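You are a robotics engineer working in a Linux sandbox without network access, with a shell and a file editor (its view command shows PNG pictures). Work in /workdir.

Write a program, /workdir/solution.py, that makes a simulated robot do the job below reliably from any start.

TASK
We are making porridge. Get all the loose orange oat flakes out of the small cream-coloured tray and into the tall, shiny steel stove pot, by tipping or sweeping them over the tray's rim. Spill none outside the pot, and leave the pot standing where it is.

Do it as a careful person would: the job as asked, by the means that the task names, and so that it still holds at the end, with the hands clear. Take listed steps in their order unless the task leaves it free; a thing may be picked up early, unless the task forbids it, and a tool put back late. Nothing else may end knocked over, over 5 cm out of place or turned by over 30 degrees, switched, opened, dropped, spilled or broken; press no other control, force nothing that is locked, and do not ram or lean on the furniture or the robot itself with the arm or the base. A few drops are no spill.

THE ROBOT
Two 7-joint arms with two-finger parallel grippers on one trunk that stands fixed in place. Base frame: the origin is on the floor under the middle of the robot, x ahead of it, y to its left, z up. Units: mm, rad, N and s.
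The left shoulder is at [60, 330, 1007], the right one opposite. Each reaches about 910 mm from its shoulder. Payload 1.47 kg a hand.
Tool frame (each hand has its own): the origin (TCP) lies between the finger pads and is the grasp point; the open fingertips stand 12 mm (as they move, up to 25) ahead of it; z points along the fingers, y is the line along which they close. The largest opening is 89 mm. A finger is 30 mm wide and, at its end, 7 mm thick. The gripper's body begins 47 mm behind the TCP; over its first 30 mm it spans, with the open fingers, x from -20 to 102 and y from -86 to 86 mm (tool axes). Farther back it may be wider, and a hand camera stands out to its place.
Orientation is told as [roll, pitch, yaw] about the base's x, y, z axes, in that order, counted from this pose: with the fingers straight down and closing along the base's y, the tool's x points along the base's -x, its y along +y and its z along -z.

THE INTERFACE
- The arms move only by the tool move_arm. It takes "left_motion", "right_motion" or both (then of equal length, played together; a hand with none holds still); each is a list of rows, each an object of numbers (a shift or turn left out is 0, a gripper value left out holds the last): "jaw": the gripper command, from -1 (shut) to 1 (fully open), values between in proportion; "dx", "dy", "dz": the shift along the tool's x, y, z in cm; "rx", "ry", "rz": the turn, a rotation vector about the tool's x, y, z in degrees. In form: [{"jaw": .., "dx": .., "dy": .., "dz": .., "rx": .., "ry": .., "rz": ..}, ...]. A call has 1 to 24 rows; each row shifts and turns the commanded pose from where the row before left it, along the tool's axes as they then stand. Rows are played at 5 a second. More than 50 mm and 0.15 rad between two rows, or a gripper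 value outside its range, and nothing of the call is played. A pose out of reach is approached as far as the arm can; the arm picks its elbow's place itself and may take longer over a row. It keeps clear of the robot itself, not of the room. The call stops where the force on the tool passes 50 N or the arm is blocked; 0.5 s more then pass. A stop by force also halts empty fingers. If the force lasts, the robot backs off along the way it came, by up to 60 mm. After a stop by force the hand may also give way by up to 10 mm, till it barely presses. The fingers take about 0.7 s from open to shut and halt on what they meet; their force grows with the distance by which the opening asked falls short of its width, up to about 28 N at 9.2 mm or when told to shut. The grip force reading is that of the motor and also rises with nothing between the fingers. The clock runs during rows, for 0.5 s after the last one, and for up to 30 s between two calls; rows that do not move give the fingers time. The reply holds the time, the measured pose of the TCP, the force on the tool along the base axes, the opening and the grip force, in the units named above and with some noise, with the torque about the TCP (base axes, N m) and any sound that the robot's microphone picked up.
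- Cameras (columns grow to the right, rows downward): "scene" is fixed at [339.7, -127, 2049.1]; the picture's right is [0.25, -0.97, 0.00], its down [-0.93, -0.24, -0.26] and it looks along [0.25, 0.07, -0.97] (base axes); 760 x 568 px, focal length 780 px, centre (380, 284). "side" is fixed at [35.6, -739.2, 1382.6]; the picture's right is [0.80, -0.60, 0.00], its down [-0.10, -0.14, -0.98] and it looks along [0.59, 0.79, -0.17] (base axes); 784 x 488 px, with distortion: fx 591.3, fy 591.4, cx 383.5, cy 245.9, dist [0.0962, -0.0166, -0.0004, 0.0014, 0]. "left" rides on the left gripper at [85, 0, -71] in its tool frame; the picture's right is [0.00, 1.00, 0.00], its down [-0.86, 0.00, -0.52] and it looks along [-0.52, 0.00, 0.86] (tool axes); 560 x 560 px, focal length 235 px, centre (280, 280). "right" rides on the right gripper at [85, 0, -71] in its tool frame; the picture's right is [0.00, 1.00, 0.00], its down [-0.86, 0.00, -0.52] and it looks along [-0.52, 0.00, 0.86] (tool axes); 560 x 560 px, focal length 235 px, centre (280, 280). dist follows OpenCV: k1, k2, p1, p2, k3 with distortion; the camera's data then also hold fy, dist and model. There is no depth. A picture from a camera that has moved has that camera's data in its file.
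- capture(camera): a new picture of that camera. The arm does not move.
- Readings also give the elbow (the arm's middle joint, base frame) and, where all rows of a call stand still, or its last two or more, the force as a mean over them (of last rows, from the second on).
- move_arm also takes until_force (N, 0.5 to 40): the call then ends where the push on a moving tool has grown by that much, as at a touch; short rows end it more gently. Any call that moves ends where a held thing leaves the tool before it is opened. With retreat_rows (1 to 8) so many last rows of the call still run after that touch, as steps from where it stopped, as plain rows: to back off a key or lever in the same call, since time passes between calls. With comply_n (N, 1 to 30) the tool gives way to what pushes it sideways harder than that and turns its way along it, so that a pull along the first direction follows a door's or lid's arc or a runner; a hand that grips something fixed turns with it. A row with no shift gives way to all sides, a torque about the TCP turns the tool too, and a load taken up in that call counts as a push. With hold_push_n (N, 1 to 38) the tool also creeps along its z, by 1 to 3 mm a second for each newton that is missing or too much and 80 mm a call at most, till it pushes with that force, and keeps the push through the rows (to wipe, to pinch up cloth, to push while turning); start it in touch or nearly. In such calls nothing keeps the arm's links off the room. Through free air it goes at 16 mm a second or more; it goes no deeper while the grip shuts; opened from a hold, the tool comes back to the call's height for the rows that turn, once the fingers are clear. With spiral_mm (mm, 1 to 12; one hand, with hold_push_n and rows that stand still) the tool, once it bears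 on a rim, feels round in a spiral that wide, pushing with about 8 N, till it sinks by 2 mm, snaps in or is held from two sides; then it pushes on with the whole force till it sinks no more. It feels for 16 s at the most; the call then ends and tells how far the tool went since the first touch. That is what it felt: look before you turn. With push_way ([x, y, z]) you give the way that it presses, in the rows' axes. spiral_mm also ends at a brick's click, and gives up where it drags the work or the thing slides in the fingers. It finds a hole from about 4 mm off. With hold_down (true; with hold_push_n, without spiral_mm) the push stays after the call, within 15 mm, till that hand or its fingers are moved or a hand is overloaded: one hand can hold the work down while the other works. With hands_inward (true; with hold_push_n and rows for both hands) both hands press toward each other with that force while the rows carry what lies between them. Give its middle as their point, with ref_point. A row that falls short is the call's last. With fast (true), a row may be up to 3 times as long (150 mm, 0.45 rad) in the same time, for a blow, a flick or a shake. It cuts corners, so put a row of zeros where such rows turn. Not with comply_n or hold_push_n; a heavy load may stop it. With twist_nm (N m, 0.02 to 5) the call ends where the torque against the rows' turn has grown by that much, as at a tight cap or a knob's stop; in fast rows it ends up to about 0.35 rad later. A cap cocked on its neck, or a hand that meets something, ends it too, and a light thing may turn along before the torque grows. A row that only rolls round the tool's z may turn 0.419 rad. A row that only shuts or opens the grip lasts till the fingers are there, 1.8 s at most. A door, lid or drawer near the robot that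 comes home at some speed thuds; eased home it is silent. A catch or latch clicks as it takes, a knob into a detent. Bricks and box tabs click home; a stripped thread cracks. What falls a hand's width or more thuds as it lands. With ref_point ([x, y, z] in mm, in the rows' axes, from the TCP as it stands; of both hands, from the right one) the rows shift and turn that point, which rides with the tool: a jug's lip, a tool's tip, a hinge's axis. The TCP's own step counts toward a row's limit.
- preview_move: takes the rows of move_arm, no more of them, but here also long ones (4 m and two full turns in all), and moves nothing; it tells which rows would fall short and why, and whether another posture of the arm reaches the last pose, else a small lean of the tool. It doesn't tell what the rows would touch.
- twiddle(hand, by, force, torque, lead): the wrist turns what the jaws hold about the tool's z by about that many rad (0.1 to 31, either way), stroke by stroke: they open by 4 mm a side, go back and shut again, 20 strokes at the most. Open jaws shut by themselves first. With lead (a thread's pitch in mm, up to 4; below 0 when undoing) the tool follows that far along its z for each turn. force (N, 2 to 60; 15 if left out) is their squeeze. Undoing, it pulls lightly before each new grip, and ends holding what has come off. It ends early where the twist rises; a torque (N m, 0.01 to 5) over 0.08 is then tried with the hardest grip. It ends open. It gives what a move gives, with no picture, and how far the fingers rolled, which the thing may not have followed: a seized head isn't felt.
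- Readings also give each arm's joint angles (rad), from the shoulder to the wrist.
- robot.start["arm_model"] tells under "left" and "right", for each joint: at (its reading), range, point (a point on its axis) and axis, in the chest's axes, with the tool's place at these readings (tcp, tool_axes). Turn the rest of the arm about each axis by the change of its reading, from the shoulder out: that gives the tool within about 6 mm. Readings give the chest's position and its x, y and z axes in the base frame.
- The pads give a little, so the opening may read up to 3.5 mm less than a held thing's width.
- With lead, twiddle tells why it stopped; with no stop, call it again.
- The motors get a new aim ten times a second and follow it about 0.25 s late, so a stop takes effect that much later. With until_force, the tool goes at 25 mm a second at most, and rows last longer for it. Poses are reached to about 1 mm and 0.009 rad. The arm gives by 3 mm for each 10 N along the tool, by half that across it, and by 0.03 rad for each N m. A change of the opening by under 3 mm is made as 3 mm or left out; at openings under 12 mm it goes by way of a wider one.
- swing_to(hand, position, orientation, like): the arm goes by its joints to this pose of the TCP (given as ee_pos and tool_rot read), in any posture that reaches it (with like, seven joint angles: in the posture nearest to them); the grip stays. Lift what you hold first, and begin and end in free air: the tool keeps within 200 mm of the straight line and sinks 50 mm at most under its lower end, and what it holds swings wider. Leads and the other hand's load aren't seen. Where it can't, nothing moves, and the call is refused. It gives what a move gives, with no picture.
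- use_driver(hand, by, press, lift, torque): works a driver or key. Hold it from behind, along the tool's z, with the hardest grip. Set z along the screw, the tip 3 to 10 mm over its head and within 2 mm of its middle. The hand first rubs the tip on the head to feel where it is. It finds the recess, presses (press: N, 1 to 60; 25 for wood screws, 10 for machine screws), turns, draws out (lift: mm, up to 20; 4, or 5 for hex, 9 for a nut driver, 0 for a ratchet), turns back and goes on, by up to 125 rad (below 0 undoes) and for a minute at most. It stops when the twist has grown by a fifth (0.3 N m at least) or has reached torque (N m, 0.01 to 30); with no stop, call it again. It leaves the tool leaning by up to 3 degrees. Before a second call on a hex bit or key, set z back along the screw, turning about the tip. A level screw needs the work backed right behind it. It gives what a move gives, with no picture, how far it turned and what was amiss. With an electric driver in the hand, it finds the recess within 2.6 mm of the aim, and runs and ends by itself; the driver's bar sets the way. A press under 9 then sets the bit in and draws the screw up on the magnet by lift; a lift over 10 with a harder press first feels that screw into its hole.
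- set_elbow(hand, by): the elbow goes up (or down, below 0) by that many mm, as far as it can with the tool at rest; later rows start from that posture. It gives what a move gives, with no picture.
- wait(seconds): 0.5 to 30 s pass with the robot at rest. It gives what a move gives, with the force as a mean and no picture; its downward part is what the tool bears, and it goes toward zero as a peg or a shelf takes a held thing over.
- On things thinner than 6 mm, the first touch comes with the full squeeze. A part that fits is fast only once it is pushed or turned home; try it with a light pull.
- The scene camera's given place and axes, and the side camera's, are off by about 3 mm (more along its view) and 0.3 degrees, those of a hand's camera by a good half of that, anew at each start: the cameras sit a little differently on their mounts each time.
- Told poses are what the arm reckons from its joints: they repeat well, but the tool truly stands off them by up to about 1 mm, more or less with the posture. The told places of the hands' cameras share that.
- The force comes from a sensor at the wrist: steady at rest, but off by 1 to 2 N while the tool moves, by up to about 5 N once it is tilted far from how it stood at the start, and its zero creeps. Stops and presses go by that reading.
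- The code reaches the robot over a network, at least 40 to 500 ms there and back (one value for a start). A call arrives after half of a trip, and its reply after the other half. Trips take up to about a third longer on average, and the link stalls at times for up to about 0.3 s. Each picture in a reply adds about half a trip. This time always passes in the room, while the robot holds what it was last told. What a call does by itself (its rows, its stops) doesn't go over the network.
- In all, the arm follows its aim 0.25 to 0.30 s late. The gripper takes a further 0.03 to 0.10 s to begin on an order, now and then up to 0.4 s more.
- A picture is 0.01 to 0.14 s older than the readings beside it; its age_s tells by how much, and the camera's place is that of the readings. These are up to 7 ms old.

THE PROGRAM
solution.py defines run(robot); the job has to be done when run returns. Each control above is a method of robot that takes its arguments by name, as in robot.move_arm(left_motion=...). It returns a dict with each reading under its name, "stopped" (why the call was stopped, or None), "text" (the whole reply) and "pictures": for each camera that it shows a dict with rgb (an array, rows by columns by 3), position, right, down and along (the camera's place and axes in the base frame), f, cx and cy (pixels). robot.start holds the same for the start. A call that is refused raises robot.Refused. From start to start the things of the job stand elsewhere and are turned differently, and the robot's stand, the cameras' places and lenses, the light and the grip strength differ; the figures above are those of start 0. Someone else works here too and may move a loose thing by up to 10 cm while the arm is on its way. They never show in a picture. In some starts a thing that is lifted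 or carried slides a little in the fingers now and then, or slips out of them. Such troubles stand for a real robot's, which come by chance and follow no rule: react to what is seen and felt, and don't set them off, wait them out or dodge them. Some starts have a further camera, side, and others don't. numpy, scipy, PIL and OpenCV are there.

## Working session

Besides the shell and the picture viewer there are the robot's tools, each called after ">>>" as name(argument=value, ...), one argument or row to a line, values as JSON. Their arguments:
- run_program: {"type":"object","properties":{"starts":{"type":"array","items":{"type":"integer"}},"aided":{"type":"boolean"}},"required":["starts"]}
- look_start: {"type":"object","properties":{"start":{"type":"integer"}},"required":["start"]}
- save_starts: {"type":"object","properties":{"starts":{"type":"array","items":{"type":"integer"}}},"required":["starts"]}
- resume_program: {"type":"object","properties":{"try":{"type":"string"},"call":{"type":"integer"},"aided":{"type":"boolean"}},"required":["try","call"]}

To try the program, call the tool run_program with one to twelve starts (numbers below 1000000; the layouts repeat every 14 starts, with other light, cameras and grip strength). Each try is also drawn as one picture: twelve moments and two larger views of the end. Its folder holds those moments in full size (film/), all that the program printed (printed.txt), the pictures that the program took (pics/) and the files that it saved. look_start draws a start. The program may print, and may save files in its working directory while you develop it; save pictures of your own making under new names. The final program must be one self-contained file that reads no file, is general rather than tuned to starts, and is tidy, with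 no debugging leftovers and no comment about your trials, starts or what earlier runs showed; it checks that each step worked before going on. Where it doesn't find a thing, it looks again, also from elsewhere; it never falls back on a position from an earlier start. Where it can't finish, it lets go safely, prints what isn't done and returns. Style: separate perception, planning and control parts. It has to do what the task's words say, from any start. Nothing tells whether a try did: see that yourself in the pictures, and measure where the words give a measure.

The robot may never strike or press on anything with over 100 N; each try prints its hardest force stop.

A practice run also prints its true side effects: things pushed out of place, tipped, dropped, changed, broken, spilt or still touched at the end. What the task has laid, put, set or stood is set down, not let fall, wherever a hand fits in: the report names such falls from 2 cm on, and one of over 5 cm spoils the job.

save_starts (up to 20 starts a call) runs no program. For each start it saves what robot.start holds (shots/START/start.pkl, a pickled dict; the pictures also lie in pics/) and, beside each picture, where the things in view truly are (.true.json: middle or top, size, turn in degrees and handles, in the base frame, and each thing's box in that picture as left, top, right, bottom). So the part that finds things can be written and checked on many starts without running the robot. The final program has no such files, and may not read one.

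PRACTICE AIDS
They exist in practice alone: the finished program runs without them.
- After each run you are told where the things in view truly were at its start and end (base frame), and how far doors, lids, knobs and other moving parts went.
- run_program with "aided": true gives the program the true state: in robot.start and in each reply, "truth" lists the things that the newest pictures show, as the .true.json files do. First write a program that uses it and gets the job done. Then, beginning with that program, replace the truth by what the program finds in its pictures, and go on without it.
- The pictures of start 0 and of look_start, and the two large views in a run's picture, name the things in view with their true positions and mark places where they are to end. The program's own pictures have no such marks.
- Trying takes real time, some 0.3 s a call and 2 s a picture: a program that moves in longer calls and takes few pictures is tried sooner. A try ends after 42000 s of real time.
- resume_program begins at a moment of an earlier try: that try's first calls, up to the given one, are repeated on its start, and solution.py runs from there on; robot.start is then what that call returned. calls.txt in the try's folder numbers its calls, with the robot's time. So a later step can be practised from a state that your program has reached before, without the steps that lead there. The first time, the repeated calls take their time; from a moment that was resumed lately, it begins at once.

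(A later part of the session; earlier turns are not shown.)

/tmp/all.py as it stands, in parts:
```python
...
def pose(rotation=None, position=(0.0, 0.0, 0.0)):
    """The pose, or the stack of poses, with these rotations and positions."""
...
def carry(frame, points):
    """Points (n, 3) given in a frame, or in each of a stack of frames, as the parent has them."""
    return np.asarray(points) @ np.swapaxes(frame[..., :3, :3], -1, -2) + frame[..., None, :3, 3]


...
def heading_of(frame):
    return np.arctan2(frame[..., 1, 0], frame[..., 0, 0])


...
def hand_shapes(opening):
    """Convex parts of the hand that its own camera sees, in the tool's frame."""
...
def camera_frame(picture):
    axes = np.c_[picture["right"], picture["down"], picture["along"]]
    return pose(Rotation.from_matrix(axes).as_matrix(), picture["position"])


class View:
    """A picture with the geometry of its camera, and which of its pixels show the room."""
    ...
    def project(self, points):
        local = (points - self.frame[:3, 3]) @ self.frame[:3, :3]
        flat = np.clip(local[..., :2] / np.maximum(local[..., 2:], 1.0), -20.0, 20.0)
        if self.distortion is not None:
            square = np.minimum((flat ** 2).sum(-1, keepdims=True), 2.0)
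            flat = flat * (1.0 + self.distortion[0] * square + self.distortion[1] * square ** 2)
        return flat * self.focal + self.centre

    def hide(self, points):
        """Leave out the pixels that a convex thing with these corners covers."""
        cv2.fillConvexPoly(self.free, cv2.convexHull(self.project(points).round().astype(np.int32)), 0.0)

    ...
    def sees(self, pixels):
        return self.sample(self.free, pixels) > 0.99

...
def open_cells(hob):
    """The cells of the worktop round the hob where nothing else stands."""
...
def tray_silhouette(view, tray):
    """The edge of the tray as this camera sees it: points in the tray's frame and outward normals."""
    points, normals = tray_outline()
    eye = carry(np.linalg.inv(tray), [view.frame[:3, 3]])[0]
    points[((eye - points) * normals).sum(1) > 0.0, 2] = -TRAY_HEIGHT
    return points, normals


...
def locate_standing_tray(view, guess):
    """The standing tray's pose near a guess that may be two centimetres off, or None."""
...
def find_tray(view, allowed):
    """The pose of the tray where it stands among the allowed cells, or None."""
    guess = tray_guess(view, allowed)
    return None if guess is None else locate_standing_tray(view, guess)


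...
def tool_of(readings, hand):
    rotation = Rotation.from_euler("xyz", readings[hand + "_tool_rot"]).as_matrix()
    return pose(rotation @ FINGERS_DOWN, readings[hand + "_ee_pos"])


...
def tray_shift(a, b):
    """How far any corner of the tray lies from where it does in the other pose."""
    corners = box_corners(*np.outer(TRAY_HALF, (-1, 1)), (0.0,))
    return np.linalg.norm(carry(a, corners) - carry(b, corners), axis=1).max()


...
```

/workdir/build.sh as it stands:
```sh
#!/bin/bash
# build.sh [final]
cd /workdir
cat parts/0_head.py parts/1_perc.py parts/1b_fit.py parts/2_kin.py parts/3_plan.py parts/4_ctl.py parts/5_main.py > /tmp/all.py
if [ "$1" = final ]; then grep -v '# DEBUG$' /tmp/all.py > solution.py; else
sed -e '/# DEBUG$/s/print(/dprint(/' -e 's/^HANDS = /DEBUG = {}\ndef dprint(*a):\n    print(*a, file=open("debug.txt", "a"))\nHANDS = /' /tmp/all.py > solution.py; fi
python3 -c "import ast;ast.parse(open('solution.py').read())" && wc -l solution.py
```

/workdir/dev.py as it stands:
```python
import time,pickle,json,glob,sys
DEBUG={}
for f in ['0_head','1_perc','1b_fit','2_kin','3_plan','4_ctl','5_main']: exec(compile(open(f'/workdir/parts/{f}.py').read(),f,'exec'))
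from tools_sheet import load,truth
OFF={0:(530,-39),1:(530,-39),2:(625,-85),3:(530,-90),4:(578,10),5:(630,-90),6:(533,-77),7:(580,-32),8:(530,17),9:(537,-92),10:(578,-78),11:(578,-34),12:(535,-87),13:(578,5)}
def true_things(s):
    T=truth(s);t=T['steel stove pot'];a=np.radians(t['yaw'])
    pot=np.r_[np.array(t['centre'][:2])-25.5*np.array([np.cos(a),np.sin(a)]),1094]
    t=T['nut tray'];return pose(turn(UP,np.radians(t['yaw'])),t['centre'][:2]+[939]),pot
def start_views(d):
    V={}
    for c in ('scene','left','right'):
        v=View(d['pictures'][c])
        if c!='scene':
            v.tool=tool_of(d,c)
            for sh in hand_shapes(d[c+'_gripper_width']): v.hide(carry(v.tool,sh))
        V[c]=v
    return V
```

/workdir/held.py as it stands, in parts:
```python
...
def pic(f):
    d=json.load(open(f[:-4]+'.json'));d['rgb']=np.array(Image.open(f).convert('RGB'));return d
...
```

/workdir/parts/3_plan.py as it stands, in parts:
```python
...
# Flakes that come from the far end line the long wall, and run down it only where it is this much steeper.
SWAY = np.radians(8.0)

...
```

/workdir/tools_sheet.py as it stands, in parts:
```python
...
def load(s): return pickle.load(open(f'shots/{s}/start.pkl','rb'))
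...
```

```bash
cd /workdir && sed -i 's/^SWAY = np.radians(8.0)/SWAY = np.radians(10.0)/' parts/3_plan.py && cat runs/017_start340/printed.txt && head -30 runs/017_start340/calls.txt && ls runs/017_start340/pics | grep png && cat t22.py && cat parts/1b_fit.py
```

```text
Looking again: the tray is not where it was.
Done: the flakes are in the pot and the tray is back in its place.
1 0.1 s capture
2 18.5 s move_arm
3 20.1 s move_arm
4 24.3 s move_arm
5 28.6 s move_arm
6 28.6 s capture
7 29.1 s capture
8 32.2 s move_arm
9 32.2 s capture
10 35.4 s move_arm
11 37.1 s move_arm
12 37.1 s capture
13 38.8 s move_arm
14 38.9 s capture
15 42.7 s move_arm
16 46.4 s move_arm
17 46.5 s capture
18 46.8 s capture
19 48.5 s move_arm
20 48.6 s capture
21 51.0 s move_arm
22 52.5 s move_arm
23 55.7 s move_arm
24 59.7 s move_arm
25 63.5 s move_arm
26 63.6 s capture
27 69.2 s move_arm
28 73.8 s move_arm
29 74.1 s capture
30 74.5 s capture
000_left.png
000_right.png
000_scene.png
000_side.png
001_scene.png
008_left.png
009_scene.png
011_left.png
015_left.png
017_left.png
021_left.png
022_left.png
025_left.png
033_scene.png
037_right.png
038_scene.png
040_right.png
044_right.png
046_right.png
049_right.png
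052_right.png
056_right.png
058_right.png
061_right.png
063_right.png
066_right.png
068_right.png
072_right.png
077_right.png
081_right.png
083_right.png
090_scene.png
095_left.png
096_scene.png
098_left.png
104_scene.png
109_left.png
111_left.png
114_left.png
116_left.png
120_left.png
121_left.png
123_left.png
129_scene.png
from held import *
d='runs/014_start323/pics/'
st=load(323)
mount=np.linalg.inv(tool_of(st,'right'))@camera_frame(st['pictures']['right'])
def hv(f):
    v=View(pic(d+f));v.tool=v.frame@np.linalg.inv(mount)
    for sh in hand_shapes(28.0): v.hide(carry(v.tool,sh))
    return v
hob=np.r_[OFF[323%14],904.]
p=json.load(open(d+'000_scene.json'));p['rgb']=np.array(Image.open(d+'001_scene.png').convert('RGB'))
t=find_tray(View(p),open_cells(hob));print('scene',t[:2,3].round(1),np.degrees(heading_of(t)).round(1))
for f in ('008_right.png','011_right.png'):
    v=hv(f)
    pts,nr=tray_silhouette(v,t)
    pix=v.project(carry(t,pts));seen=v.sees(pix)
    print('seen per side',[(n,int((seen&(nr@n>.9)).sum())) for n in ([1,0,0],[-1,0,0],[0,1,0],[0,-1,0])])
    t2=locate_standing_tray(v,t);print(f,None if t2 is None else (t2[:2,3].round(1),np.degrees(heading_of(t2)).round(1),tray_shift(t,t2).round(1)),DEBUG['support'],DEBUG['z']);t=t2
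t=find_tray(View(p),open_cells(hob))
v=hv('011_right.png')
g=[g for g in grasp_options(1.0) if abs((np.linalg.inv(t)@v.tool)[:3,:3]-g.tool[:3,:3]).max()<.05][0]
print('believed at hover',(shifted(v.tool,-UP*HOVER)@np.linalg.inv(g.tool))[:3,3].round(1))
v=hv('008_right.png')
points, normals = (part[::2] for part in tray_silhouette(v, t))
_, steps = across(v, carry(t, points), (t[:3, 2], normals @ t[:3, :3].T))
for y in np.arange(-21,21.1,3):
    best=[]
    for x in np.arange(-6,6.1,1.5):
        pixels=v.project(carry(nudged(t,(x,y,0,0,0,0)),points));seen=v.sees(pixels)
        s=edge_strength(v,pixels,steps,2.0,tray_colour(v,t));best.append((round(float((s/(s+.3)*seen).sum()/(seen.sum()+8)),3),int(seen.sum())))
    print(y,max(best))
def nudged(frame, change):
    """The frame, or a stack of them, shifted and turned by (shift, rotation vector) in its own axes."""
    change = np.asarray(change, float)
    return frame @ pose(Rotation.from_rotvec(change[..., 3:]).as_matrix(), change[..., :3])


def tray_silhouette(view, tray):
    """The edge of the tray as this camera sees it: points in the tray's frame and outward normals."""
    points, normals = tray_outline()
    eye = carry(np.linalg.inv(tray), [view.frame[:3, 3]])[0]
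    points[((eye - points) * normals).sum(1) > 0.0, 2] = -TRAY_HEIGHT
    return points, normals


def across(view, points, normals):
    """The pixels of these points and the unit steps in the picture that cross their outline outward."""
    pixels = view.project(points)
    tangent = view.project(points + np.cross(*normals)) - pixels
    step = tangent[..., ::-1] * (1.0, -1.0)
    step *= np.sign(((view.project(points + normals[1]) - pixels) * step).sum(-1, keepdims=True))
    return pixels, step / np.maximum(np.linalg.norm(step, axis=-1, keepdims=True), 1e-9)


def tray_colour(view, tray):
    """The colour of the tray's walls in this picture."""
    pixels = view.project(carry(tray, tray_outline(TRAY_WALL, z=-8.0)[0]))
    colours = view.sample(view.colour, pixels)[view.sees(pixels)]
    if len(colours) < 4:
        return np.full(3, 128.0)
    return np.median(colours[colours[:, 1] >= np.median(colours[:, 1])], axis=0)


def edge_strength(view, pixels, steps, reach, cream):
    """How sharply the colour changes across these pixels, where it leads away from the tray's."""
    cream = cream.astype(np.float32)
    inner, outer = (view.sample(view.colour, pixels + side * reach * steps) / cream for side in (-1, 1))
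    leaving = np.linalg.norm(outer - 1.0, axis=-1) - np.linalg.norm(inner - 1.0, axis=-1)
    return np.linalg.norm(outer - inner, axis=-1) * np.clip(1.0 + 8.0 * leaving, 0.0, 1.0)


def best_offsets(response):
    """Where each row of a response peaks, counted from its middle, and how high."""
    middle = response.shape[1] // 2
    rows = np.arange(len(response))
    at = np.argmax(response[:, 1:-1] * (1.0 - 0.25 * np.linspace(-1.0, 1.0, 2 * middle - 1) ** 2), 1) + 1
    before, top, after = response[rows, at - 1], response[rows, at], response[rows, at + 1]
    fine = np.clip(0.5 * (after - before) / np.maximum(2.0 * top - before - after, 1e-6), -0.5, 0.5)
    return at - middle + fine, np.where((top >= before) & (top >= after), top, 0.0)


def search_tray(view, guess, pivot, changes, spread):
    """Of these shifts and turns in the pivot's axes, the one that lays the tray's outline best on the edges."""
    points, normals = (part[::2] for part in tray_silhouette(view, guess))
    _, steps = across(view, carry(guess, points), (guess[:3, 2], normals @ guess[:3, :3].T))
    pixels = view.project(carry(nudged(pivot, changes) @ np.linalg.inv(pivot) @ guess, points))
    seen = view.sees(pixels)
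    strength = edge_strength(view, pixels, steps, 2.0, tray_colour(view, guess))
    scores = (strength / (strength + 0.3) * seen).sum(1) / (seen.sum(1) + 8.0)
    return changes[np.argmax(scores - 0.01 * ((changes / spread) ** 2).sum(1))]


def fit_tray(view, guess, pivot, spread, change=(0.0,) * 6):
    """Fit the tray's outline, from the guess so changed; spread is how far it may shift and turn in the pivot's axes.

    Gives the pose and the share of the outline in view that lies on an edge.
    """
    about = np.linalg.inv(pivot) @ guess
    points, normals = tray_silhouette(view, nudged(pivot, change) @ about)
    cream = tray_colour(view, nudged(pivot, change) @ about)
    for reach in (9, 5, 3):
        tray = nudged(pivot, change) @ about
        pixels, steps = across(view, carry(tray, points), (tray[:3, 2], normals @ tray[:3, :3].T))
        line = pixels[:, None] + np.arange(-reach, reach + 1.0)[:, None] * steps[:, None]
        offsets, strength = best_offsets(edge_strength(view, line, steps[:, None], 1.0, cream))
        seen = view.sees(line).all(1)
        if seen.sum() < 25:
            return guess, 0.0
        weight = seen * np.clip(strength / 0.25, 0.0, 1.0)

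        def misses(trial):
            return ((view.project(carry(nudged(pivot, trial) @ about, points)) - pixels) * steps).sum(1) - offsets

        change = optimize.least_squares(lambda trial: np.r_[soften(misses(trial)) * weight, trial / spread],
                                        change, x_scale=spread).x
    return nudged(pivot, change) @ about, ((np.abs(misses(change)) < 1.2) & (strength > 0.06))[seen].mean()


def soften(misses):
    """Residuals in pixels, bent so that the far ones count for little."""
    return np.sign(misses) * np.sqrt(np.log1p((misses / 0.7) ** 2))


def locate_standing_tray(view, guess):
    """The standing tray's pose near a guess that may be two centimetres off, or None."""
    shifts, turns = np.arange(-21.0, 21.1, 1.5), np.radians(np.arange(-6.0, 6.1, 1.5))
    changes = np.array([(x, y, 0.0, 0.0, 0.0, angle) for x, y, angle in product(shifts, shifts, turns)])
    rough = nudged(guess, search_tray(view, guess, guess, changes, np.array([8.0, 8.0, 1.0, 1.0, 1.0, 0.2])))
    tray, support = fit_tray(view, rough, rough, np.array([5.0, 5.0, 3.0, 0.003, 0.003, 0.05]))
    DEBUG.update(support=round(support, 2), z=round(tray[2, 3] - 939, 1))  # DEBUG
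    ray = tray[:3, 3] - view.frame[:3, 3]
    place = tray[:3, 3] + ray * (guess[2, 3] - tray[2, 3]) / ray[2]
    return standing_tray(*place[:2], heading_of(tray)) if support > 0.72 else None


def find_tray(view, allowed):
    """The pose of the tray where it stands among the allowed cells, or None."""
    guess = tray_guess(view, allowed)
    return None if guess is None else locate_standing_tray(view, guess)


def locate_held_tray(view, in_hand):
    """The held tray's pose in the tool's frame, near a guess that is a few mm off, or None."""
    tray, support = fit_tray(view, view.tool @ in_hand, view.tool, np.array([2.0, 1.0, 2.0, 0.01, 0.02, 0.01]))
    DEBUG.update(support=round(support, 2))  # DEBUG
    return np.linalg.inv(view.tool) @ tray if support > 0.6 else None


def outline_on_edges(view, tray, points, normals):
    """For each point of the outline: its pixel and outward step, whether it is seen, and whether it is on an edge."""
    pixels, steps = across(view, carry(tray, points), (tray[:3, 2], normals @ tray[:3, :3].T))
    line = pixels[:, None] + np.arange(-4.0, 5.0)[:, None] * steps[:, None]
    inner, outer = (view.sample(view.colour, line + side * steps[:, None]) + 1.0 for side in (-1.0, 1.0))
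    offsets, strength = best_offsets(np.linalg.norm(np.log(outer / inner), axis=-1))
    return pixels, steps, view.sees(line).all(1), (np.abs(offsets) < 1.5) & (strength > 0.06)


def slide_evidence(view, before, after):
    """Where two poses of the tray look different, by what share more of the later outline lies on edges."""
    points, normals = tray_silhouette(view, before)
    old, steps, seen_old, on_old = outline_on_edges(view, before, points, normals)
    new, _, seen_new, on_new = outline_on_edges(view, after, points, normals)
    telling = seen_old & seen_new & (np.abs(((new - old) * steps).sum(1)) > 2.0)
    DEBUG["support"].append((int(telling.sum()), int(on_old[telling].sum()), int(on_new[telling].sum())))  # DEBUG
    return (on_new[telling].sum() - on_old[telling].sum()) / (telling.sum() + 15.0)


def follow_slide(view, in_hand):
    """The held tray's pose in the tool's frame: as before, unless it has plainly slid between the pads."""
    DEBUG["support"] = []  # DEBUG
    before = view.tool @ in_hand
    spread = np.array([5.0, 0.05, 5.0, 3e-4, 0.06, 3e-4])
    shifts, turns = np.arange(-16.0, 16.1, 2.0), np.radians(np.arange(-15.0, 15.1, 1.0))
    slides = np.array([(x, 0.0, z, 0.0, angle, 0.0) for x, z, angle in product(shifts, shifts, turns)])
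    starts = (np.zeros(6), search_tray(view, before, view.tool, slides, spread))
    fits = [fit_tray(view, before, view.tool, spread, start)[0] for start in starts]
    evidence, after = max(((slide_evidence(view, before, fit), fit) for fit in fits), key=lambda pair: pair[0])
    DEBUG["support"].append(round(float(evidence), 2))  # DEBUG
    return np.linalg.inv(view.tool) @ after if evidence > 0.25 else in_hand


def find_flakes(view, tray):
    """Where flakes lie on the tray's floor, in its frame: a point for each square mm of them."""
    inner = TRAY_HALF - TRAY_WALL - 1.0
    x, y = np.meshgrid(np.arange(-inner[0], inner[0]), np.arange(-inner[1], inner[1]))
    opening = np.dstack([x, y, 0.0 * x])
    pixels = view.project(carry(tray, opening))
    tint = np.log(np.maximum(view.sample(view.colour, pixels), 1.0) / tray_colour(view, tray))
    orange = ndimage.binary_opening((tint[..., 0] - tint[..., 2] > 0.4) & view.sees(pixels), np.ones((3, 3)))
    DEBUG.update(tint=round(float(np.sort((tint[..., 0] - tint[..., 2])[view.sees(pixels)])[-15]), 2))  # DEBUG
    eye = carry(np.linalg.inv(tray), [view.frame[:3, 3]])[0]
    return (eye + (opening[orange] - eye) * (1.0 + (TRAY_HEIGHT - 7.0) / eye[2]))[:, :2]


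def find_spill(view, hob, pot, tray):
    """The cells of the worktop that orange flakes lie on. The view loses the pixels of all that stands there."""
    view.hide_tray(tray)
    circle = np.array([(np.cos(a), np.sin(a), 0.0) for a in np.linspace(0.0, 2.0 * np.pi, 24)])
    view.hide(np.vstack([pot + circle * (POT_MOUTH + 12.0), pot + circle * (POT_BELLY + 8.0) - UP * POT_HEIGHT]))
    for low, high in FIXTURES[1:]:
        view.hide(hob + box_corners(*np.c_[low - 15.0, high + 15.0].clip(-800.0, 800.0)))
    pixels = view.project(np.dstack([CELLS, np.full(CELLS.shape[:2], WORKTOP_Z)]))
    colour = np.log(view.sample(view.colour, pixels) + 1.0)
    red, blue = (colour[..., k] - ndimage.median_filter(colour[..., k], 15) for k in (0, 2))
    orange = (red > 0.3) & (red - blue > 0.4) & view.sees(pixels) & open_cells(hob)
    DEBUG.update(spill=np.where((red > 0.3) & view.sees(pixels) & open_cells(hob), red - blue, 0))  # DEBUG
    return CELLS[ndimage.binary_opening(orange, np.ones((2, 2)))]


def trace_rim(view, guess):
    """Fit the pot's rim near a guess that is a few mm off; gives the mouth's middle and how many points agree."""
    angles = np.linspace(0.0, 2.0 * np.pi, 120, endpoint=False)
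    normals = np.c_[np.cos(angles), np.sin(angles), 0.0 * angles]
    pot, radius, eye = np.array(guess, float), POT_MOUTH, view.frame[:3, 3]
    for reach in (9, 5, 3):
        pixels, steps = across(view, pot + radius * normals, (UP, normals))
        line = pixels[:, None] + np.arange(-reach, reach + 1.0)[:, None] * steps[:, None]
        top, inner, outer = (view.sample(view.shade, line + side * steps[:, None]) for side in (0.0, -3.0, 3.0))
        offsets, strength = best_offsets(np.minimum(top - inner, top - outer) + 0.1 * (2.0 * top - inner - outer))
        seen = view.sees(line).all(1)
        found = seen & (strength > 0.08)
        if found.sum() < 30:
            return pot, 0
        flat = (pixels + offsets[:, None] * steps - view.centre)[found] / view.focal
        rays = np.c_[flat, np.ones(len(flat))] @ view.frame[:3, :3].T
        points = eye[:2] + rays[:, :2] * (pot[2] - eye[2]) / rays[:, 2:]
        fit = optimize.least_squares(
            lambda p: np.r_[soften(np.linalg.norm(points - p[:2], axis=1) - p[2]), p[2] - POT_MOUTH],
            np.r_[pot[:2], radius]).x
        pot[:2], radius = fit[:2], fit[2]
    agreeing = np.sum(np.abs(np.linalg.norm(points - pot[:2], axis=1) - radius) < 1.0)
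    DEBUG.setdefault("rim", []).append((int(agreeing), int(seen.sum()), round(float(radius), 1), (pot - DEBUG.get("pot", 0))[:2].round(1).tolist()))  # DEBUG
    plausible = agreeing >= max(32, 0.5 * seen.sum()) and abs(radius - POT_MOUTH) < 3.0
    return pot, agreeing if plausible else 0


def find_pot(view, hob, allowed):
    """The middle of the pot's mouth among the allowed cells, or None."""
    fits = [trace_rim(view, guess) for guess in pot_guesses(view, hob, allowed)]
    pot, agreeing = max(fits, key=lambda fit: fit[1], default=(None, 0))
    return pot if agreeing else None


def follow_pot(view, hob, expected):
    """The middle of the pot's mouth: where it is expected if a rim is seen there, else nearby; or None."""
    DEBUG["rim"] = []  # DEBUG
    pot, agreeing = trace_rim(view, expected)
    if agreeing and np.linalg.norm(pot - expected) < 9.0:
        return pot
    return find_pot(view, hob, cells_near(expected, 130.0))
```

>>> save_starts(
  starts=[340],
)

```text
shots/340: start.pkl, pics/000_scene.true.json, pics/000_right.true.json, pics/000_left.true.json, pics/000_side.true.json
```

```bash
cd /workdir && cat > t28.py <<'EOF'
from held import *
d='runs/017_start340/pics/'
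st=load(340)
mount=np.linalg.inv(tool_of(st,'left'))@camera_frame(st['pictures']['left'])
def hv(f,err=np.zeros(3)):
    v=View(pic(d+f));v.tool=v.frame@np.linalg.inv(mount);v.frame=v.frame@pose(None,err)
    for sh in hand_shapes(28.0): v.hide(carry(v.tool,sh))
    return v
hob=np.r_[OFF[340%14],904.]
def sc(f):
    p=json.load(open(d+'000_scene.json'));p['rgb']=np.array(Image.open(d+f).convert('RGB'))
    t=find_tray(View(p),open_cells(hob));print('scene',f,t[:2,3].round(1),np.degrees(heading_of(t)).round(1));return t
ims=[]
for s,fs in (('090_scene.png',('095_left.png','098_left.png')),('104_scene.png',('109_left.png','111_left.png'))):
  t=sc(s)
  for f in fs:
    v=hv(f)
    pts,nr=tray_silhouette(v,t)
    pix=v.project(carry(t,pts));seen=v.sees(pix)
    im=np.array(Image.open(d+f).convert('RGB')).copy()
    for p_,s_ in zip(pix,seen): cv2.circle(im,(int(p_[0]),int(p_[1])),1,(0,255,0) if s_ else (255,0,0),-1)
    print('seen per side',[(n,int((seen&(nr@n>.9)).sum())) for n in ([1,0,0],[-1,0,0],[0,1,0],[0,-1,0])])
    t2=locate_standing_tray(v,t);print(f,None if t2 is None else (t2[:2,3].round(1),np.degrees(heading_of(t2)).round(1),tray_shift(t,t2).round(1)),DEBUG['support'],DEBUG['z'])
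    if t2 is not None:
        t=t2
        for p_ in v.project(carry(t,pts)): cv2.circle(im,(int(p_[0]),int(p_[1])),1,(0,0,255),-1)
    ims.append(im)
Image.fromarray(np.vstack([np.hstack(ims[:2]),np.hstack(ims[2:])])).save('w.png')
EOF
python3 t28.py
```

```text
scene 090_scene.png [667.4 201.6] 40.2
seen per side [([1, 0, 0], 23), ([-1, 0, 0], 25), ([0, 1, 0], 26), ([0, -1, 0], 35)]
095_left.png (array([668.7, 197.6]), np.float64(40.8), np.float64(5.0)) 0.95 2.4
seen per side [([1, 0, 0], 25), ([-1, 0, 0], 25), ([0, 1, 0], 24), ([0, -1, 0], 35)]
098_left.png None 0.19 -4.8
scene 104_scene.png [698.9 106.9] 40.1
seen per side [([1, 0, 0], 25), ([-1, 0, 0], 25), ([0, 1, 0], 14), ([0, -1, 0], 35)]
109_left.png (array([699.7, 102.7]), np.float64(40.4), np.float64(4.7)) 0.97 0.9
seen per side [([1, 0, 0], 25), ([-1, 0, 0], 25), ([0, 1, 0], 17), ([0, -1, 0], 35)]
111_left.png (array([700.4, 103.3]), np.float64(40.6), np.float64(1.2)) 0.97 -1.7
```

View /workdir/w.png

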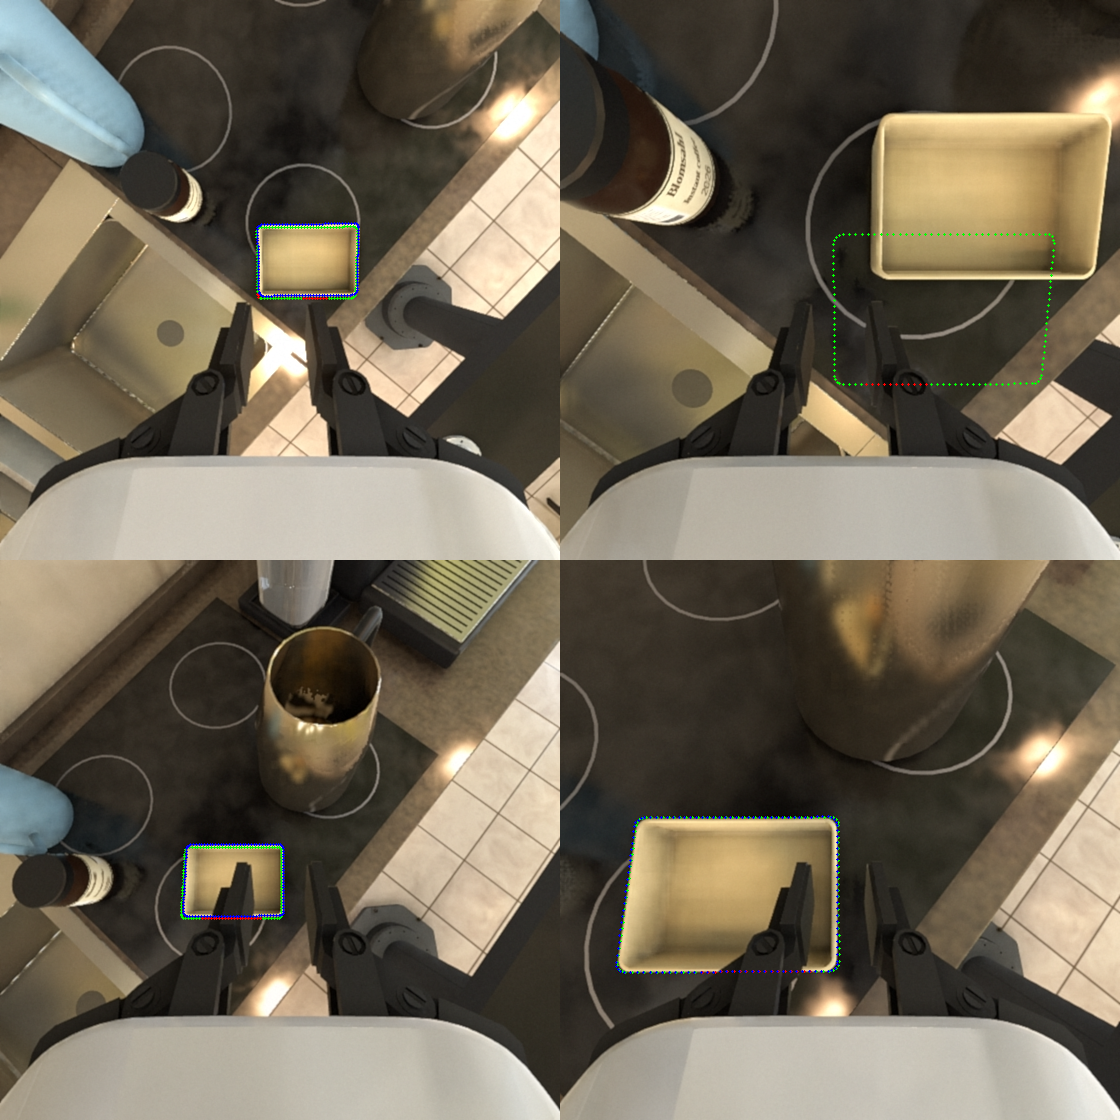

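```bash
cd /workdir && ./build.sh final && awk 'length>120' solution.py | wc -l && diff solution.py /tmp/solution_4c24.py; md5sum solution.py
```

```text
1425 solution.py
0
582,584d581
< # Flakes that come from the far end line the long wall, and run down it only where it is this much steeper.
< SWAY = np.radians(10.0)
< 
656,657c653
<     sway is how much steeper than the short wall the long one is made while the tray passes upright.
<     heading is the way the corner points in the room at the aiming tilt, and swing is how far
---
>     heading is the way that corner points in the room at the aiming tilt, and swing is how far
661,663c657,658
<     sway: float
<     heading: float
<     swing: float
---
>     heading: float = 0.0
>     swing: float = 0.0
673,675c668
<         slants = np.pi / 4.0 - self.sway * np.interp(np.degrees(tilts), [76.0, 92.0, 112.0], [0.0, 1.0, 0.0])
<         downhill = np.arctan2(self.corner[1] * np.sin(slants), self.corner[0] * np.cos(slants))
<         rotation = turn((0, 1, 0), tilts) @ turn(UP, -downhill)
---
>         rotation = turn((0, 1, 0), tilts) @ turn(UP, -np.arctan2(self.corner[1], self.corner[0]))
851c844
<     tilts = np.r_[AIM_TILT, DIP_TILT, np.linspace(CENTRED_TILT, FULL_TILT, 7)]
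---
>     tilts = np.r_[AIM_TILT, DIP_TILT, np.linspace(CENTRED_TILT, FULL_TILT, 6)]
855,857c848,849
<         sway = 0.0 if corner[0] == flake_end else SWAY
<         pours = [Pour(corner, sway, *np.radians(turns)) for turns in product(range(-180, 180, 12), range(-75, 76, 25))]
<         trays = pose(turn(UP, [pour.headings(tilts) for pour in pours]), room.pot) @ pours[0].profile(tilts)
---
>         pours = [Pour(corner, *np.radians(turns)) for turns in product(range(-180, 180, 12), range(-75, 76, 25))]
>         trays = pose(turn(UP, [pour.headings(tilts) for pour in pours]), room.pot) @ Pour(corner).profile(tilts)
c04182521e9d74f562961514fb88dcc8  solution.py
```

>>> run_program(
  starts=[350,352,353,355,360,361,362,364,366,367,369,374],
)

```text
start 350: the program ran to its end; ended at 130 s after 50 calls; force stops 0; side effects: none; picture: runs/019_start350/film.png
truly, at the start (base frame, mm): nut tray middle [669.0, 135.0, 921.0], turned 80.0 degrees; steel stove pot middle [678.0, -226.0, 999.0], turned 0.0 degrees
truly, at the end (base frame, mm): nut tray middle [667.0, 135.0, 921.0], turned 80.0 degrees; steel stove pot middle [678.0, -226.0, 999.0], turned 0.0 degrees; capsule coffee machine capsule lid middle [735.0, -540.0, 1184.0], turned to -0.0 degrees (shut 0.0, open 75.0)
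truly, parts that move: hob front left dial turns from -165 (shut) to 0 (open) degrees: 0 at the start, 0 to 0 on the way, 0 at the end; hob back left dial turns from -165 (shut) to 0 (open) degrees: 0 at the start, 0 to 0 on the way, 0 at the end; hob back right dial turns from -165 (shut) to 0 (open) degrees: 0 at the start, 0 to 0 on the way, 0 at the end; hob front right dial turns from -165 (shut) to 0 (open) degrees: 0 at the start, 0 to 0 on the way, 0 at the end; cooker hood pull-out screen slides from 0 (shut) to 160 (open) mm: 0 at the start, 0 to 0 on the way, 0 at the end; capsule coffee machine capsule lid turns from 0 (shut) to 75 (open) degrees: -0 at the start, -0 to -0 on the way, -0 at the end; capsule coffee machine espresso key slides from 0 (shut) to 2 (open) mm: -0 at the start, -0 to -0 on the way, -0 at the end; capsule coffee machine lungo key slides from 0 (shut) to 2 (open) mm: -0 at the start, -0 to -0 on the way, -0 at the end
Done: the flakes are in the pot and the tray is back in its place.

start 352: the program ran to its end; ended at 127 s after 49 calls; force stops 0; side effects: none; picture: runs/019_start352/film.png
truly, at the start (base frame, mm): nut tray middle [700.0, 103.0, 921.0], turned -15.0 degrees; steel stove pot middle [752.0, -232.0, 999.0], turned -152.0 degrees
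truly, at the end (base frame, mm): nut tray middle [702.0, 104.0, 921.0], turned -15.0 degrees; steel stove pot middle [752.0, -232.0, 999.0], turned -152.0 degrees
truly, parts that move: hob front left dial turns from -165 (shut) to 0 (open) degrees: 0 at the start, 0 to 0 on the way, 0 at the end; hob back left dial turns from -165 (shut) to 0 (open) degrees: 0 at the start, 0 to 0 on the way, 0 at the end; hob back right dial turns from -165 (shut) to 0 (open) degrees: 0 at the start, 0 to 0 on the way, 0 at the end; hob front right dial turns from -165 (shut) to 0 (open) degrees: 0 at the start, 0 to 0 on the way, 0 at the end; capsule coffee machine capsule lid turns from 0 (shut) to 75 (open) degrees: -0 at the start, -0 to -0 on the way, -0 at the end; capsule coffee machine espresso key slides from 0 (shut) to 2 (open) mm: -0 at the start, -0 to -0 on the way, -0 at the end; cooker hood pull-out screen slides from 0 (shut) to 160 (open) mm: 0 at the start, 0 to 0 on the way, 0 at the end
Done: the flakes are in the pot and the tray is back in its place.

start 353: the program ran to its end; ended at 116 s after 49 calls; force stops 0; side effects: none; picture: runs/019_start353/film.png
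truly, at the start (base frame, mm): nut tray middle [645.0, 152.0, 921.0], turned 8.0 degrees; steel stove pot middle [745.0, -156.0, 999.0], turned -85.0 degrees
truly, at the end (base frame, mm): nut tray middle [644.0, 151.0, 921.0], turned 8.0 degrees; steel stove pot middle [745.0, -156.0, 999.0], turned -85.0 degrees; capsule coffee machine capsule lid middle [735.0, -590.0, 1184.0], turned to -0.0 degrees (shut 0.0, open 75.0)
truly, parts that move: hob front left dial turns from -165 (shut) to 0 (open) degrees: 0 at the start, 0 to 0 on the way, 0 at the end; hob back left dial turns from -165 (shut) to 0 (open) degrees: 0 at the start, 0 to 0 on the way, 0 at the end; hob back right dial turns from -165 (shut) to 0 (open) degrees: 0 at the start, 0 to 0 on the way, 0 at the end; hob front right dial turns from -165 (shut) to 0 (open) degrees: 0 at the start, 0 to 0 on the way, 0 at the end; cooker hood pull-out screen slides from 0 (shut) to 160 (open) mm: 0 at the start, 0 to 0 on the way, 0 at the end; capsule coffee machine capsule lid turns from 0 (shut) to 75 (open) degrees: -0 at the start, -0 to -0 on the way, -0 at the end
Done: the flakes are in the pot and the tray is back in its place.

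start 355: the program ran to its end; ended at 118 s after 50 calls; force stops 0; side effects: none; picture: runs/019_start355/film.png
truly, at the start (base frame, mm): nut tray middle [752.0, -3.0, 921.0], turned 52.0 degrees; steel stove pot middle [780.0, -282.0, 999.0], turned 3.0 degrees
truly, at the end (base frame, mm): nut tray middle [753.0, -3.0, 921.0], turned 52.0 degrees; steel stove pot middle [780.0, -282.0, 999.0], turned 3.0 degrees
truly, parts that move: hob front left dial turns from -165 (shut) to 0 (open) degrees: 0 at the start, 0 to 0 on the way, 0 at the end; hob back left dial turns from -165 (shut) to 0 (open) degrees: 0 at the start, 0 to 0 on the way, 0 at the end; hob back right dial turns from -165 (shut) to 0 (open) degrees: 0 at the start, 0 to 0 on the way, 0 at the end; hob front right dial turns from -165 (shut) to 0 (open) degrees: 0 at the start, 0 to 0 on the way, 0 at the end; capsule coffee machine capsule lid turns from 0 (shut) to 75 (open) degrees: -0 at the start, -0 to -0 on the way, -0 at the end; cooker hood pull-out screen slides from 0 (shut) to 160 (open) mm: 0 at the start, 0 to 0 on the way, 0 at the end
Done: the flakes are in the pot and the tray is back in its place.

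start 360: the program ran to its end; ended at 118 s after 49 calls; force stops 0; side effects: none; picture: runs/019_start360/film.png
truly, at the start (base frame, mm): nut tray middle [687.0, 100.0, 921.0], turned 22.0 degrees; steel stove pot middle [735.0, -149.0, 999.0], turned -42.0 degrees
truly, at the end (base frame, mm): nut tray middle [688.0, 100.0, 921.0], turned 22.0 degrees; steel stove pot middle [735.0, -149.0, 999.0], turned -42.0 degrees
truly, parts that move: hob front left dial turns from -165 (shut) to 0 (open) degrees: 0 at the start, 0 to 0 on the way, 0 at the end; hob back left dial turns from -165 (shut) to 0 (open) degrees: 0 at the start, 0 to 0 on the way, 0 at the end; hob back right dial turns from -165 (shut) to 0 (open) degrees: 0 at the start, 0 to 0 on the way, 0 at the end; hob front right dial turns from -165 (shut) to 0 (open) degrees: 0 at the start, 0 to 0 on the way, 0 at the end; cooker hood pull-out screen slides from 0 (shut) to 160 (open) mm: 0 at the start, 0 to 0 on the way, 0 at the end; capsule coffee machine capsule lid turns from 0 (shut) to 75 (open) degrees: -0 at the start, -0 to -0 on the way, -0 at the end
Done: the flakes are in the pot and the tray is back in its place.

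start 361: the program ran to its end; ended at 207 s after 92 calls; force stops 0; side effects: none; picture: runs/019_start361/film.png
truly, at the start (base frame, mm): nut tray middle [733.0, 130.0, 921.0], turned 72.0 degrees; steel stove pot middle [702.0, -89.0, 999.0], turned -162.0 degrees
truly, at the end (base frame, mm): nut tray middle [732.0, 130.0, 921.0], turned 72.0 degrees; steel stove pot middle [702.0, -89.0, 999.0], turned -162.0 degrees
truly, parts that move: hob front left dial turns from -165 (shut) to 0 (open) degrees: 0 at the start, 0 to 0 on the way, 0 at the end; hob back left dial turns from -165 (shut) to 0 (open) degrees: 0 at the start, 0 to 0 on the way, 0 at the end; hob back right dial turns from -165 (shut) to 0 (open) degrees: 0 at the start, 0 to 0 on the way, 0 at the end; hob front right dial turns from -165 (shut) to 0 (open) degrees: 0 at the start, 0 to 0 on the way, 0 at the end; cooker hood pull-out screen slides from 0 (shut) to 160 (open) mm: 0 at the start, 0 to 0 on the way, 0 at the end; capsule coffee machine capsule lid turns from 0 (shut) to 75 (open) degrees: -0 at the start, -0 to -0 on the way, -0 at the end; capsule coffee machine espresso key slides from 0 (shut) to 2 (open) mm: -0 at the start, -0 to -0 on the way, -0 at the end
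Done: the flakes are in the pot and the tray is back in its place.

start 362: the program ran to its end; ended at 116 s after 49 calls; force stops 0; side effects: none; picture: runs/019_start362/film.png
truly, at the start (base frame, mm): nut tray middle [634.0, 149.0, 921.0], turned 18.0 degrees; steel stove pot middle [697.0, -184.0, 999.0], turned 114.0 degrees
truly, at the end (base frame, mm): nut tray middle [637.0, 150.0, 921.0], turned 18.0 degrees; steel stove pot middle [697.0, -184.0, 999.0], turned 114.0 degrees; capsule coffee machine capsule lid middle [735.0, -590.0, 1184.0], turned to -0.0 degrees (shut 0.0, open 75.0)
truly, parts that move: hob front left dial turns from -165 (shut) to 0 (open) degrees: 0 at the start, 0 to 0 on the way, 0 at the end; hob back left dial turns from -165 (shut) to 0 (open) degrees: 0 at the start, 0 to 0 on the way, 0 at the end; hob back right dial turns from -165 (shut) to 0 (open) degrees: 0 at the start, 0 to 0 on the way, 0 at the end; hob front right dial turns from -165 (shut) to 0 (open) degrees: 0 at the start, 0 to 0 on the way, 0 at the end; capsule coffee machine capsule lid turns from 0 (shut) to 75 (open) degrees: -0 at the start, -0 to -0 on the way, -0 at the end; capsule coffee machine espresso key slides from 0 (shut) to 2 (open) mm: -0 at the start, -0 to -0 on the way, -0 at the end; capsule coffee machine lungo key slides from 0 (shut) to 2 (open) mm: -0 at the start, -0 to -0 on the way, -0 at the end; cooker hood pull-out screen slides from 0 (shut) to 160 (open) mm: 0 at the start, 0 to 0 on the way, 0 at the end
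Done: the flakes are in the pot and the tray is back in its place.

start 364: the program ran to its end; ended at 133 s after 50 calls; force stops 0; side effects: none; picture: runs/019_start364/film.png
truly, at the start (base frame, mm): nut tray middle [669.0, 135.0, 921.0], turned 80.0 degrees; steel stove pot middle [678.0, -226.0, 999.0], turned 0.0 degrees
truly, at the end (base frame, mm): nut tray middle [669.0, 135.0, 921.0], turned 80.0 degrees; steel stove pot middle [678.0, -226.0, 999.0], turned 0.0 degrees; capsule coffee machine capsule lid middle [735.0, -540.0, 1184.0], turned to -0.0 degrees (shut 0.0, open 75.0)
truly, parts that move: hob front left dial turns from -165 (shut) to 0 (open) degrees: 0 at the start, 0 to 0 on the way, 0 at the end; hob back left dial turns from -165 (shut) to 0 (open) degrees: 0 at the start, 0 to 0 on the way, 0 at the end; hob back right dial turns from -165 (shut) to 0 (open) degrees: 0 at the start, 0 to 0 on the way, 0 at the end; hob front right dial turns from -165 (shut) to 0 (open) degrees: 0 at the start, 0 to 0 on the way, 0 at the end; cooker hood pull-out screen slides from 0 (shut) to 160 (open) mm: 0 at the start, 0 to 0 on the way, 0 at the end; capsule coffee machine capsule lid turns from 0 (shut) to 75 (open) degrees: -0 at the start, -0 to -0 on the way, -0 at the end
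Done: the flakes are in the pot and the tray is back in its place.

start 366: the program ran to its end; ended at 121 s after 48 calls; force stops 0; side effects: none; picture: runs/019_start366/film.png
truly, at the start (base frame, mm): nut tray middle [700.0, 103.0, 921.0], turned -15.0 degrees; steel stove pot middle [752.0, -232.0, 999.0], turned -152.0 degrees
truly, at the end (base frame, mm): nut tray middle [701.0, 106.0, 921.0], turned -14.0 degrees; steel stove pot middle [752.0, -232.0, 999.0], turned -152.0 degrees
truly, parts that move: hob front left dial turns from -165 (shut) to 0 (open) degrees: 0 at the start, 0 to 0 on the way, 0 at the end; hob back left dial turns from -165 (shut) to 0 (open) degrees: 0 at the start, 0 to 0 on the way, 0 at the end; hob back right dial turns from -165 (shut) to 0 (open) degrees: 0 at the start, 0 to 0 on the way, 0 at the end; hob front right dial turns from -165 (shut) to 0 (open) degrees: 0 at the start, 0 to 0 on the way, 0 at the end; capsule coffee machine capsule lid turns from 0 (shut) to 75 (open) degrees: -0 at the start, -0 to -0 on the way, -0 at the end; capsule coffee machine espresso key slides from 0 (shut) to 2 (open) mm: -0 at the start, -0 to -0 on the way, -0 at the end; cooker hood pull-out screen slides from 0 (shut) to 160 (open) mm: 0 at the start, 0 to 0 on the way, 0 at the end
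Done: the flakes are in the pot and the tray is back in its place.

start 367: the program ran to its end; ended at 190 s after 84 calls; force stops 0; side effects: none; picture: runs/019_start367/film.png
truly, at the start (base frame, mm): nut tray middle [645.0, 152.0, 921.0], turned 8.0 degrees; steel stove pot middle [745.0, -156.0, 999.0], turned -85.0 degrees
truly, at the end (base frame, mm): nut tray middle [630.0, 151.0, 921.0], turned 16.0 degrees; steel stove pot middle [745.0, -156.0, 999.0], turned -85.0 degrees; capsule coffee machine capsule lid middle [735.0, -590.0, 1184.0], turned to -0.0 degrees (shut 0.0, open 75.0)
truly, parts that move: hob front left dial turns from -165 (shut) to 0 (open) degrees: 0 at the start, 0 to 0 on the way, 0 at the end; hob back left dial turns from -165 (shut) to 0 (open) degrees: 0 at the start, 0 to 0 on the way, 0 at the end; hob back right dial turns from -165 (shut) to 0 (open) degrees: 0 at the start, 0 to 0 on the way, 0 at the end; hob front right dial turns from -165 (shut) to 0 (open) degrees: 0 at the start, 0 to 0 on the way, 0 at the end; capsule coffee machine capsule lid turns from 0 (shut) to 75 (open) degrees: -0 at the start, -0 to -0 on the way, -0 at the end; cooker hood pull-out screen slides from 0 (shut) to 160 (open) mm: 0 at the start, 0 to 0 on the way, 0 at the end
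Looking again: stopped in row 7 (right hand): the held thing left the tool; the commanded pose is now the measured one.
Looking again: stopped in row 7 (right hand): the held thing left the tool; the commanded pose is now the measured one.
Not done: the tray is empty and back in its place, but some flakes lie outside the pot.

start 369: the program ran to its end; ended at 129 s after 50 calls; force stops 0; side effects: none; picture: runs/019_start369/film.png
truly, at the start (base frame, mm): nut tray middle [752.0, -3.0, 921.0], turned 52.0 degrees; steel stove pot middle [780.0, -282.0, 999.0], turned 3.0 degrees
truly, at the end (base frame, mm): nut tray middle [752.0, -3.0, 921.0], turned 52.0 degrees; steel stove pot middle [780.0, -282.0, 999.0], turned 3.0 degrees
truly, parts that move: hob front left dial turns from -165 (shut) to 0 (open) degrees: 0 at the start, 0 to 0 on the way, 0 at the end; hob back left dial turns from -165 (shut) to 0 (open) degrees: 0 at the start, 0 to 0 on the way, 0 at the end; hob back right dial turns from -165 (shut) to 0 (open) degrees: 0 at the start, 0 to 0 on the way, 0 at the end; hob front right dial turns from -165 (shut) to 0 (open) degrees: 0 at the start, 0 to 0 on the way, 0 at the end; capsule coffee machine capsule lid turns from 0 (shut) to 75 (open) degrees: -0 at the start, -0 to -0 on the way, -0 at the end; cooker hood pull-out screen slides from 0 (shut) to 160 (open) mm: 0 at the start, 0 to 0 on the way, 0 at the end
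Done: the flakes are in the pot and the tray is back in its place.

start 374: the program ran to its end; ended at 114 s after 49 calls; force stops 0; side effects: none; picture: runs/019_start374/film.png
truly, at the start (base frame, mm): nut tray middle [687.0, 100.0, 921.0], turned 22.0 degrees; steel stove pot middle [735.0, -149.0, 999.0], turned -42.0 degrees
truly, at the end (base frame, mm): nut tray middle [687.0, 99.0, 921.0], turned 22.0 degrees; steel stove pot middle [735.0, -149.0, 999.0], turned -42.0 degrees
truly, parts that move: hob front left dial turns from -165 (shut) to 0 (open) degrees: 0 at the start, 0 to 0 on the way, 0 at the end; hob back left dial turns from -165 (shut) to 0 (open) degrees: 0 at the start, 0 to 0 on the way, 0 at the end; hob back right dial turns from -165 (shut) to 0 (open) degrees: 0 at the start, 0 to 0 on the way, 0 at the end; hob front right dial turns from -165 (shut) to 0 (open) degrees: 0 at the start, 0 to 0 on the way, 0 at the end; cooker hood pull-out screen slides from 0 (shut) to 160 (open) mm: 0 at the start, 0 to 0 on the way, 0 at the end; capsule coffee machine capsule lid turns from 0 (shut) to 75 (open) degrees: -0 at the start, -0 to -0 on the way, -0 at the end; capsule coffee machine espresso key slides from 0 (shut) to 2 (open) mm: -0 at the start, -0 to -0 on the way, -0 at the end
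Done: the flakes are in the pot and the tray is back in its place.
```

```bash
cd /workdir && md5sum solution.py && cat runs/019_start367/calls.txt | tr '\n' ';' ; echo; ls runs/019_start367/pics | grep png | tr '\n' ' '; echo; python3 spill.py 019; python3 legs.py 019; cat mont.py
```

```text
c04182521e9d74f562961514fb88dcc8  solution.py
1 0.1 s capture;2 7.5 s move_arm;3 9.4 s move_arm;4 13.3 s move_arm;5 17.2 s move_arm;6 17.3 s capture;7 17.8 s capture;8 20.9 s move_arm;9 21.1 s capture;10 24.1 s move_arm;11 25.8 s move_arm;12 25.9 s capture;13 27.7 s move_arm;14 27.9 s capture;15 30.0 s move_arm;16 31.7 s move_arm;17 33.9 s move_arm;18 37.5 s move_arm;19 41.1 s move_arm;20 41.2 s capture;21 46.0 s move_arm;22 49.5 s move_arm;23 53.0 s move_arm;24 53.1 s capture;25 53.6 s capture;26 56.8 s move_arm;27 56.9 s capture;28 60.2 s move_arm;29 61.9 s move_arm;30 62.0 s capture;31 63.8 s move_arm;32 63.9 s capture;33 66.0 s move_arm;34 67.7 s move_arm;35 70.0 s move_arm;36 73.5 s move_arm;37 77.0 s move_arm;38 77.1 s capture;39 81.2 s move_arm;40 85.3 s move_arm;41 89.1 s move_arm;42 89.2 s capture;43 89.7 s capture;44 92.9 s move_arm;45 93.1 s capture;46 96.1 s move_arm;47 97.8 s move_arm;48 97.9 s capture;49 99.7 s move_arm;50 99.9 s capture;51 103.4 s move_arm;52 103.5 s capture;53 108.5 s move_arm;54 108.7 s capture;55 110.3 s move_arm;56 115.0 s move_arm;57 115.2 s capture;58 119.6 s move_arm;59 119.8 s capture;60 124.3 s move_arm;61 124.4 s capture;62 129.9 s move_arm;63 130.1 s capture;64 135.4 s move_arm;65 135.6 s capture;66 139.0 s move_arm;67 142.3 s move_arm;68 142.4 s capture;69 147.2 s move_arm;70 151.6 s move_arm;71 152.0 s capture;72 157.8 s move_arm;73 165.4 s move_arm;74 165.6 s capture;75 170.6 s move_arm;76 173.7 s move_arm;77 173.8 s capture;78 176.4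 s move_arm;79 176.5 s capture;80 179.4 s move_arm;81 180.8 s move_arm;82 184.1 s move_arm;83 189.4 s move_arm;84 189.6 s capture;
000_left.png 000_right.png 000_scene.png 000_side.png 001_scene.png 008_right.png 009_scene.png 011_right.png 015_right.png 017_right.png 025_scene.png 030_right.png 031_scene.png 033_right.png 037_right.png 039_right.png 047_scene.png 052_right.png 053_scene.png 055_right.png 059_right.png 061_right.png 064_right.png 066_right.png 070_right.png 073_right.png 075_right.png 078_right.png 080_right.png 084_right.png 088_right.png 092_right.png 096_right.png 098_right.png 104_scene.png 
350 in tray 0 stray cells per view [0, 0, 0, 0]
352 in tray 0 stray cells per view [0, 0, 0, 0]
353 in tray 0 stray cells per view [0, 0, 0, 0]
355 in tray 0 stray cells per view [0, 0, 0, 0]
360 in tray 0 stray cells per view [0, 0, 0, 0]
361 in tray 0 stray cells per view [0, 0, 0, 0, 0, 0, 0, 0, 0, 0, 0]
362 in tray 0 stray cells per view [0, 0, 0, 0]
364 in tray 0 stray cells per view [0, 0, 0, 0]
366 in tray 0 stray cells per view [0, 0, 0, 0]
367 in tray 0 stray cells per view [73, 116, 82, 76]
369 in tray 0 stray cells per view [0, 0, 0, 0]
374 in tray 0 stray cells per view [0, 0, 0, 0]
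019_start350 far   55/45:124,58   70/45:102,56   80/43: 97,55   92/35: 53,47  104/41: 24,34  118/45:  7, 5 
019_start352 far   55/45:130,59   71/45:111,52*  81/42: 78,50   94/35: 57,50  105/41: 34,40  119/46:  3,23 
019_start353 far   55/45:126,60   70/45:104,46   80/42: 96,46   92/35: 87,46  104/41: 40,18  118/45:  6,10 
019_start355 far   55/45:123,54   70/45:102,52   80/43: 98,53   92/35: 58,42  102/40: 51,41* 118/45: 15,16 
019_start360 far   55/45:124,54   70/45:111,54   80/42: 98,43   92/35: 65,45  101/40: 43,43* 118/45: 25,27 
019_start361 near  55/45: 84,89   70/45: 76,69   80/45: 76,68   92/45: 76,67  104/45: 49,24  118/45: 31,30 
019_start362 far   55/45:131,53   70/45:126,53   80/43: 79,56   92/35: 56,52  104/41: 31,25  119/45: 28,23*
019_start364 far   55/45:125,52   70/45:118,55   80/42: 75,47   92/35: 74,41  104/41: 42,30  118/45: 20,19 
019_start366 far   57/44:127,62*  70/45: 98,53   80/42: 97,46   92/35: 60,48  102/40: 31,25* 118/45: 29,25 
019_start367 far   55/45:129,60   70/45:114,47   80/43:113,47   92/35: 58,46  104/41: 32,35  118/45: 17,17 
019_start369 far   55/45:125,54   70/45:102,52   80/43: 76,42   92/35: 75,38  104/41: 36,39  118/45:  4, 7 
019_start374 far   55/45:126,58   70/45:101,54   80/42:100,48   92/35: 64,49  104/41: 36,48  118/45: 17,28 
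import sys,glob,cv2,numpy as np,os
# mont.py run first last [size] : montage of the hand pictures
run=sys.argv[1];a,b=int(sys.argv[2]),int(sys.argv[3]);crop=len(sys.argv)>4
fs=[f for f in sorted(glob.glob(f'runs/{run}/pics/*.png')) if ('left' in f or 'right' in f) and a<=int(os.path.basename(f)[:3])<=b]
ims=[]
for f in fs:
    im=cv2.imread(f)
    im=cv2.resize(im[60:490,65:495] if crop else im,(430,430),interpolation=cv2.INTER_AREA)
    cv2.putText(im,os.path.basename(f)[:-4],(5,20),0,.6,(0,255,0),2);ims.append(im)
while len(ims)%4: ims.append(0*ims[0])
cv2.imwrite('v.png',np.vstack([np.hstack(ims[i:i+4]) for i in range(0,len(ims),4)]));print(len(fs))
```

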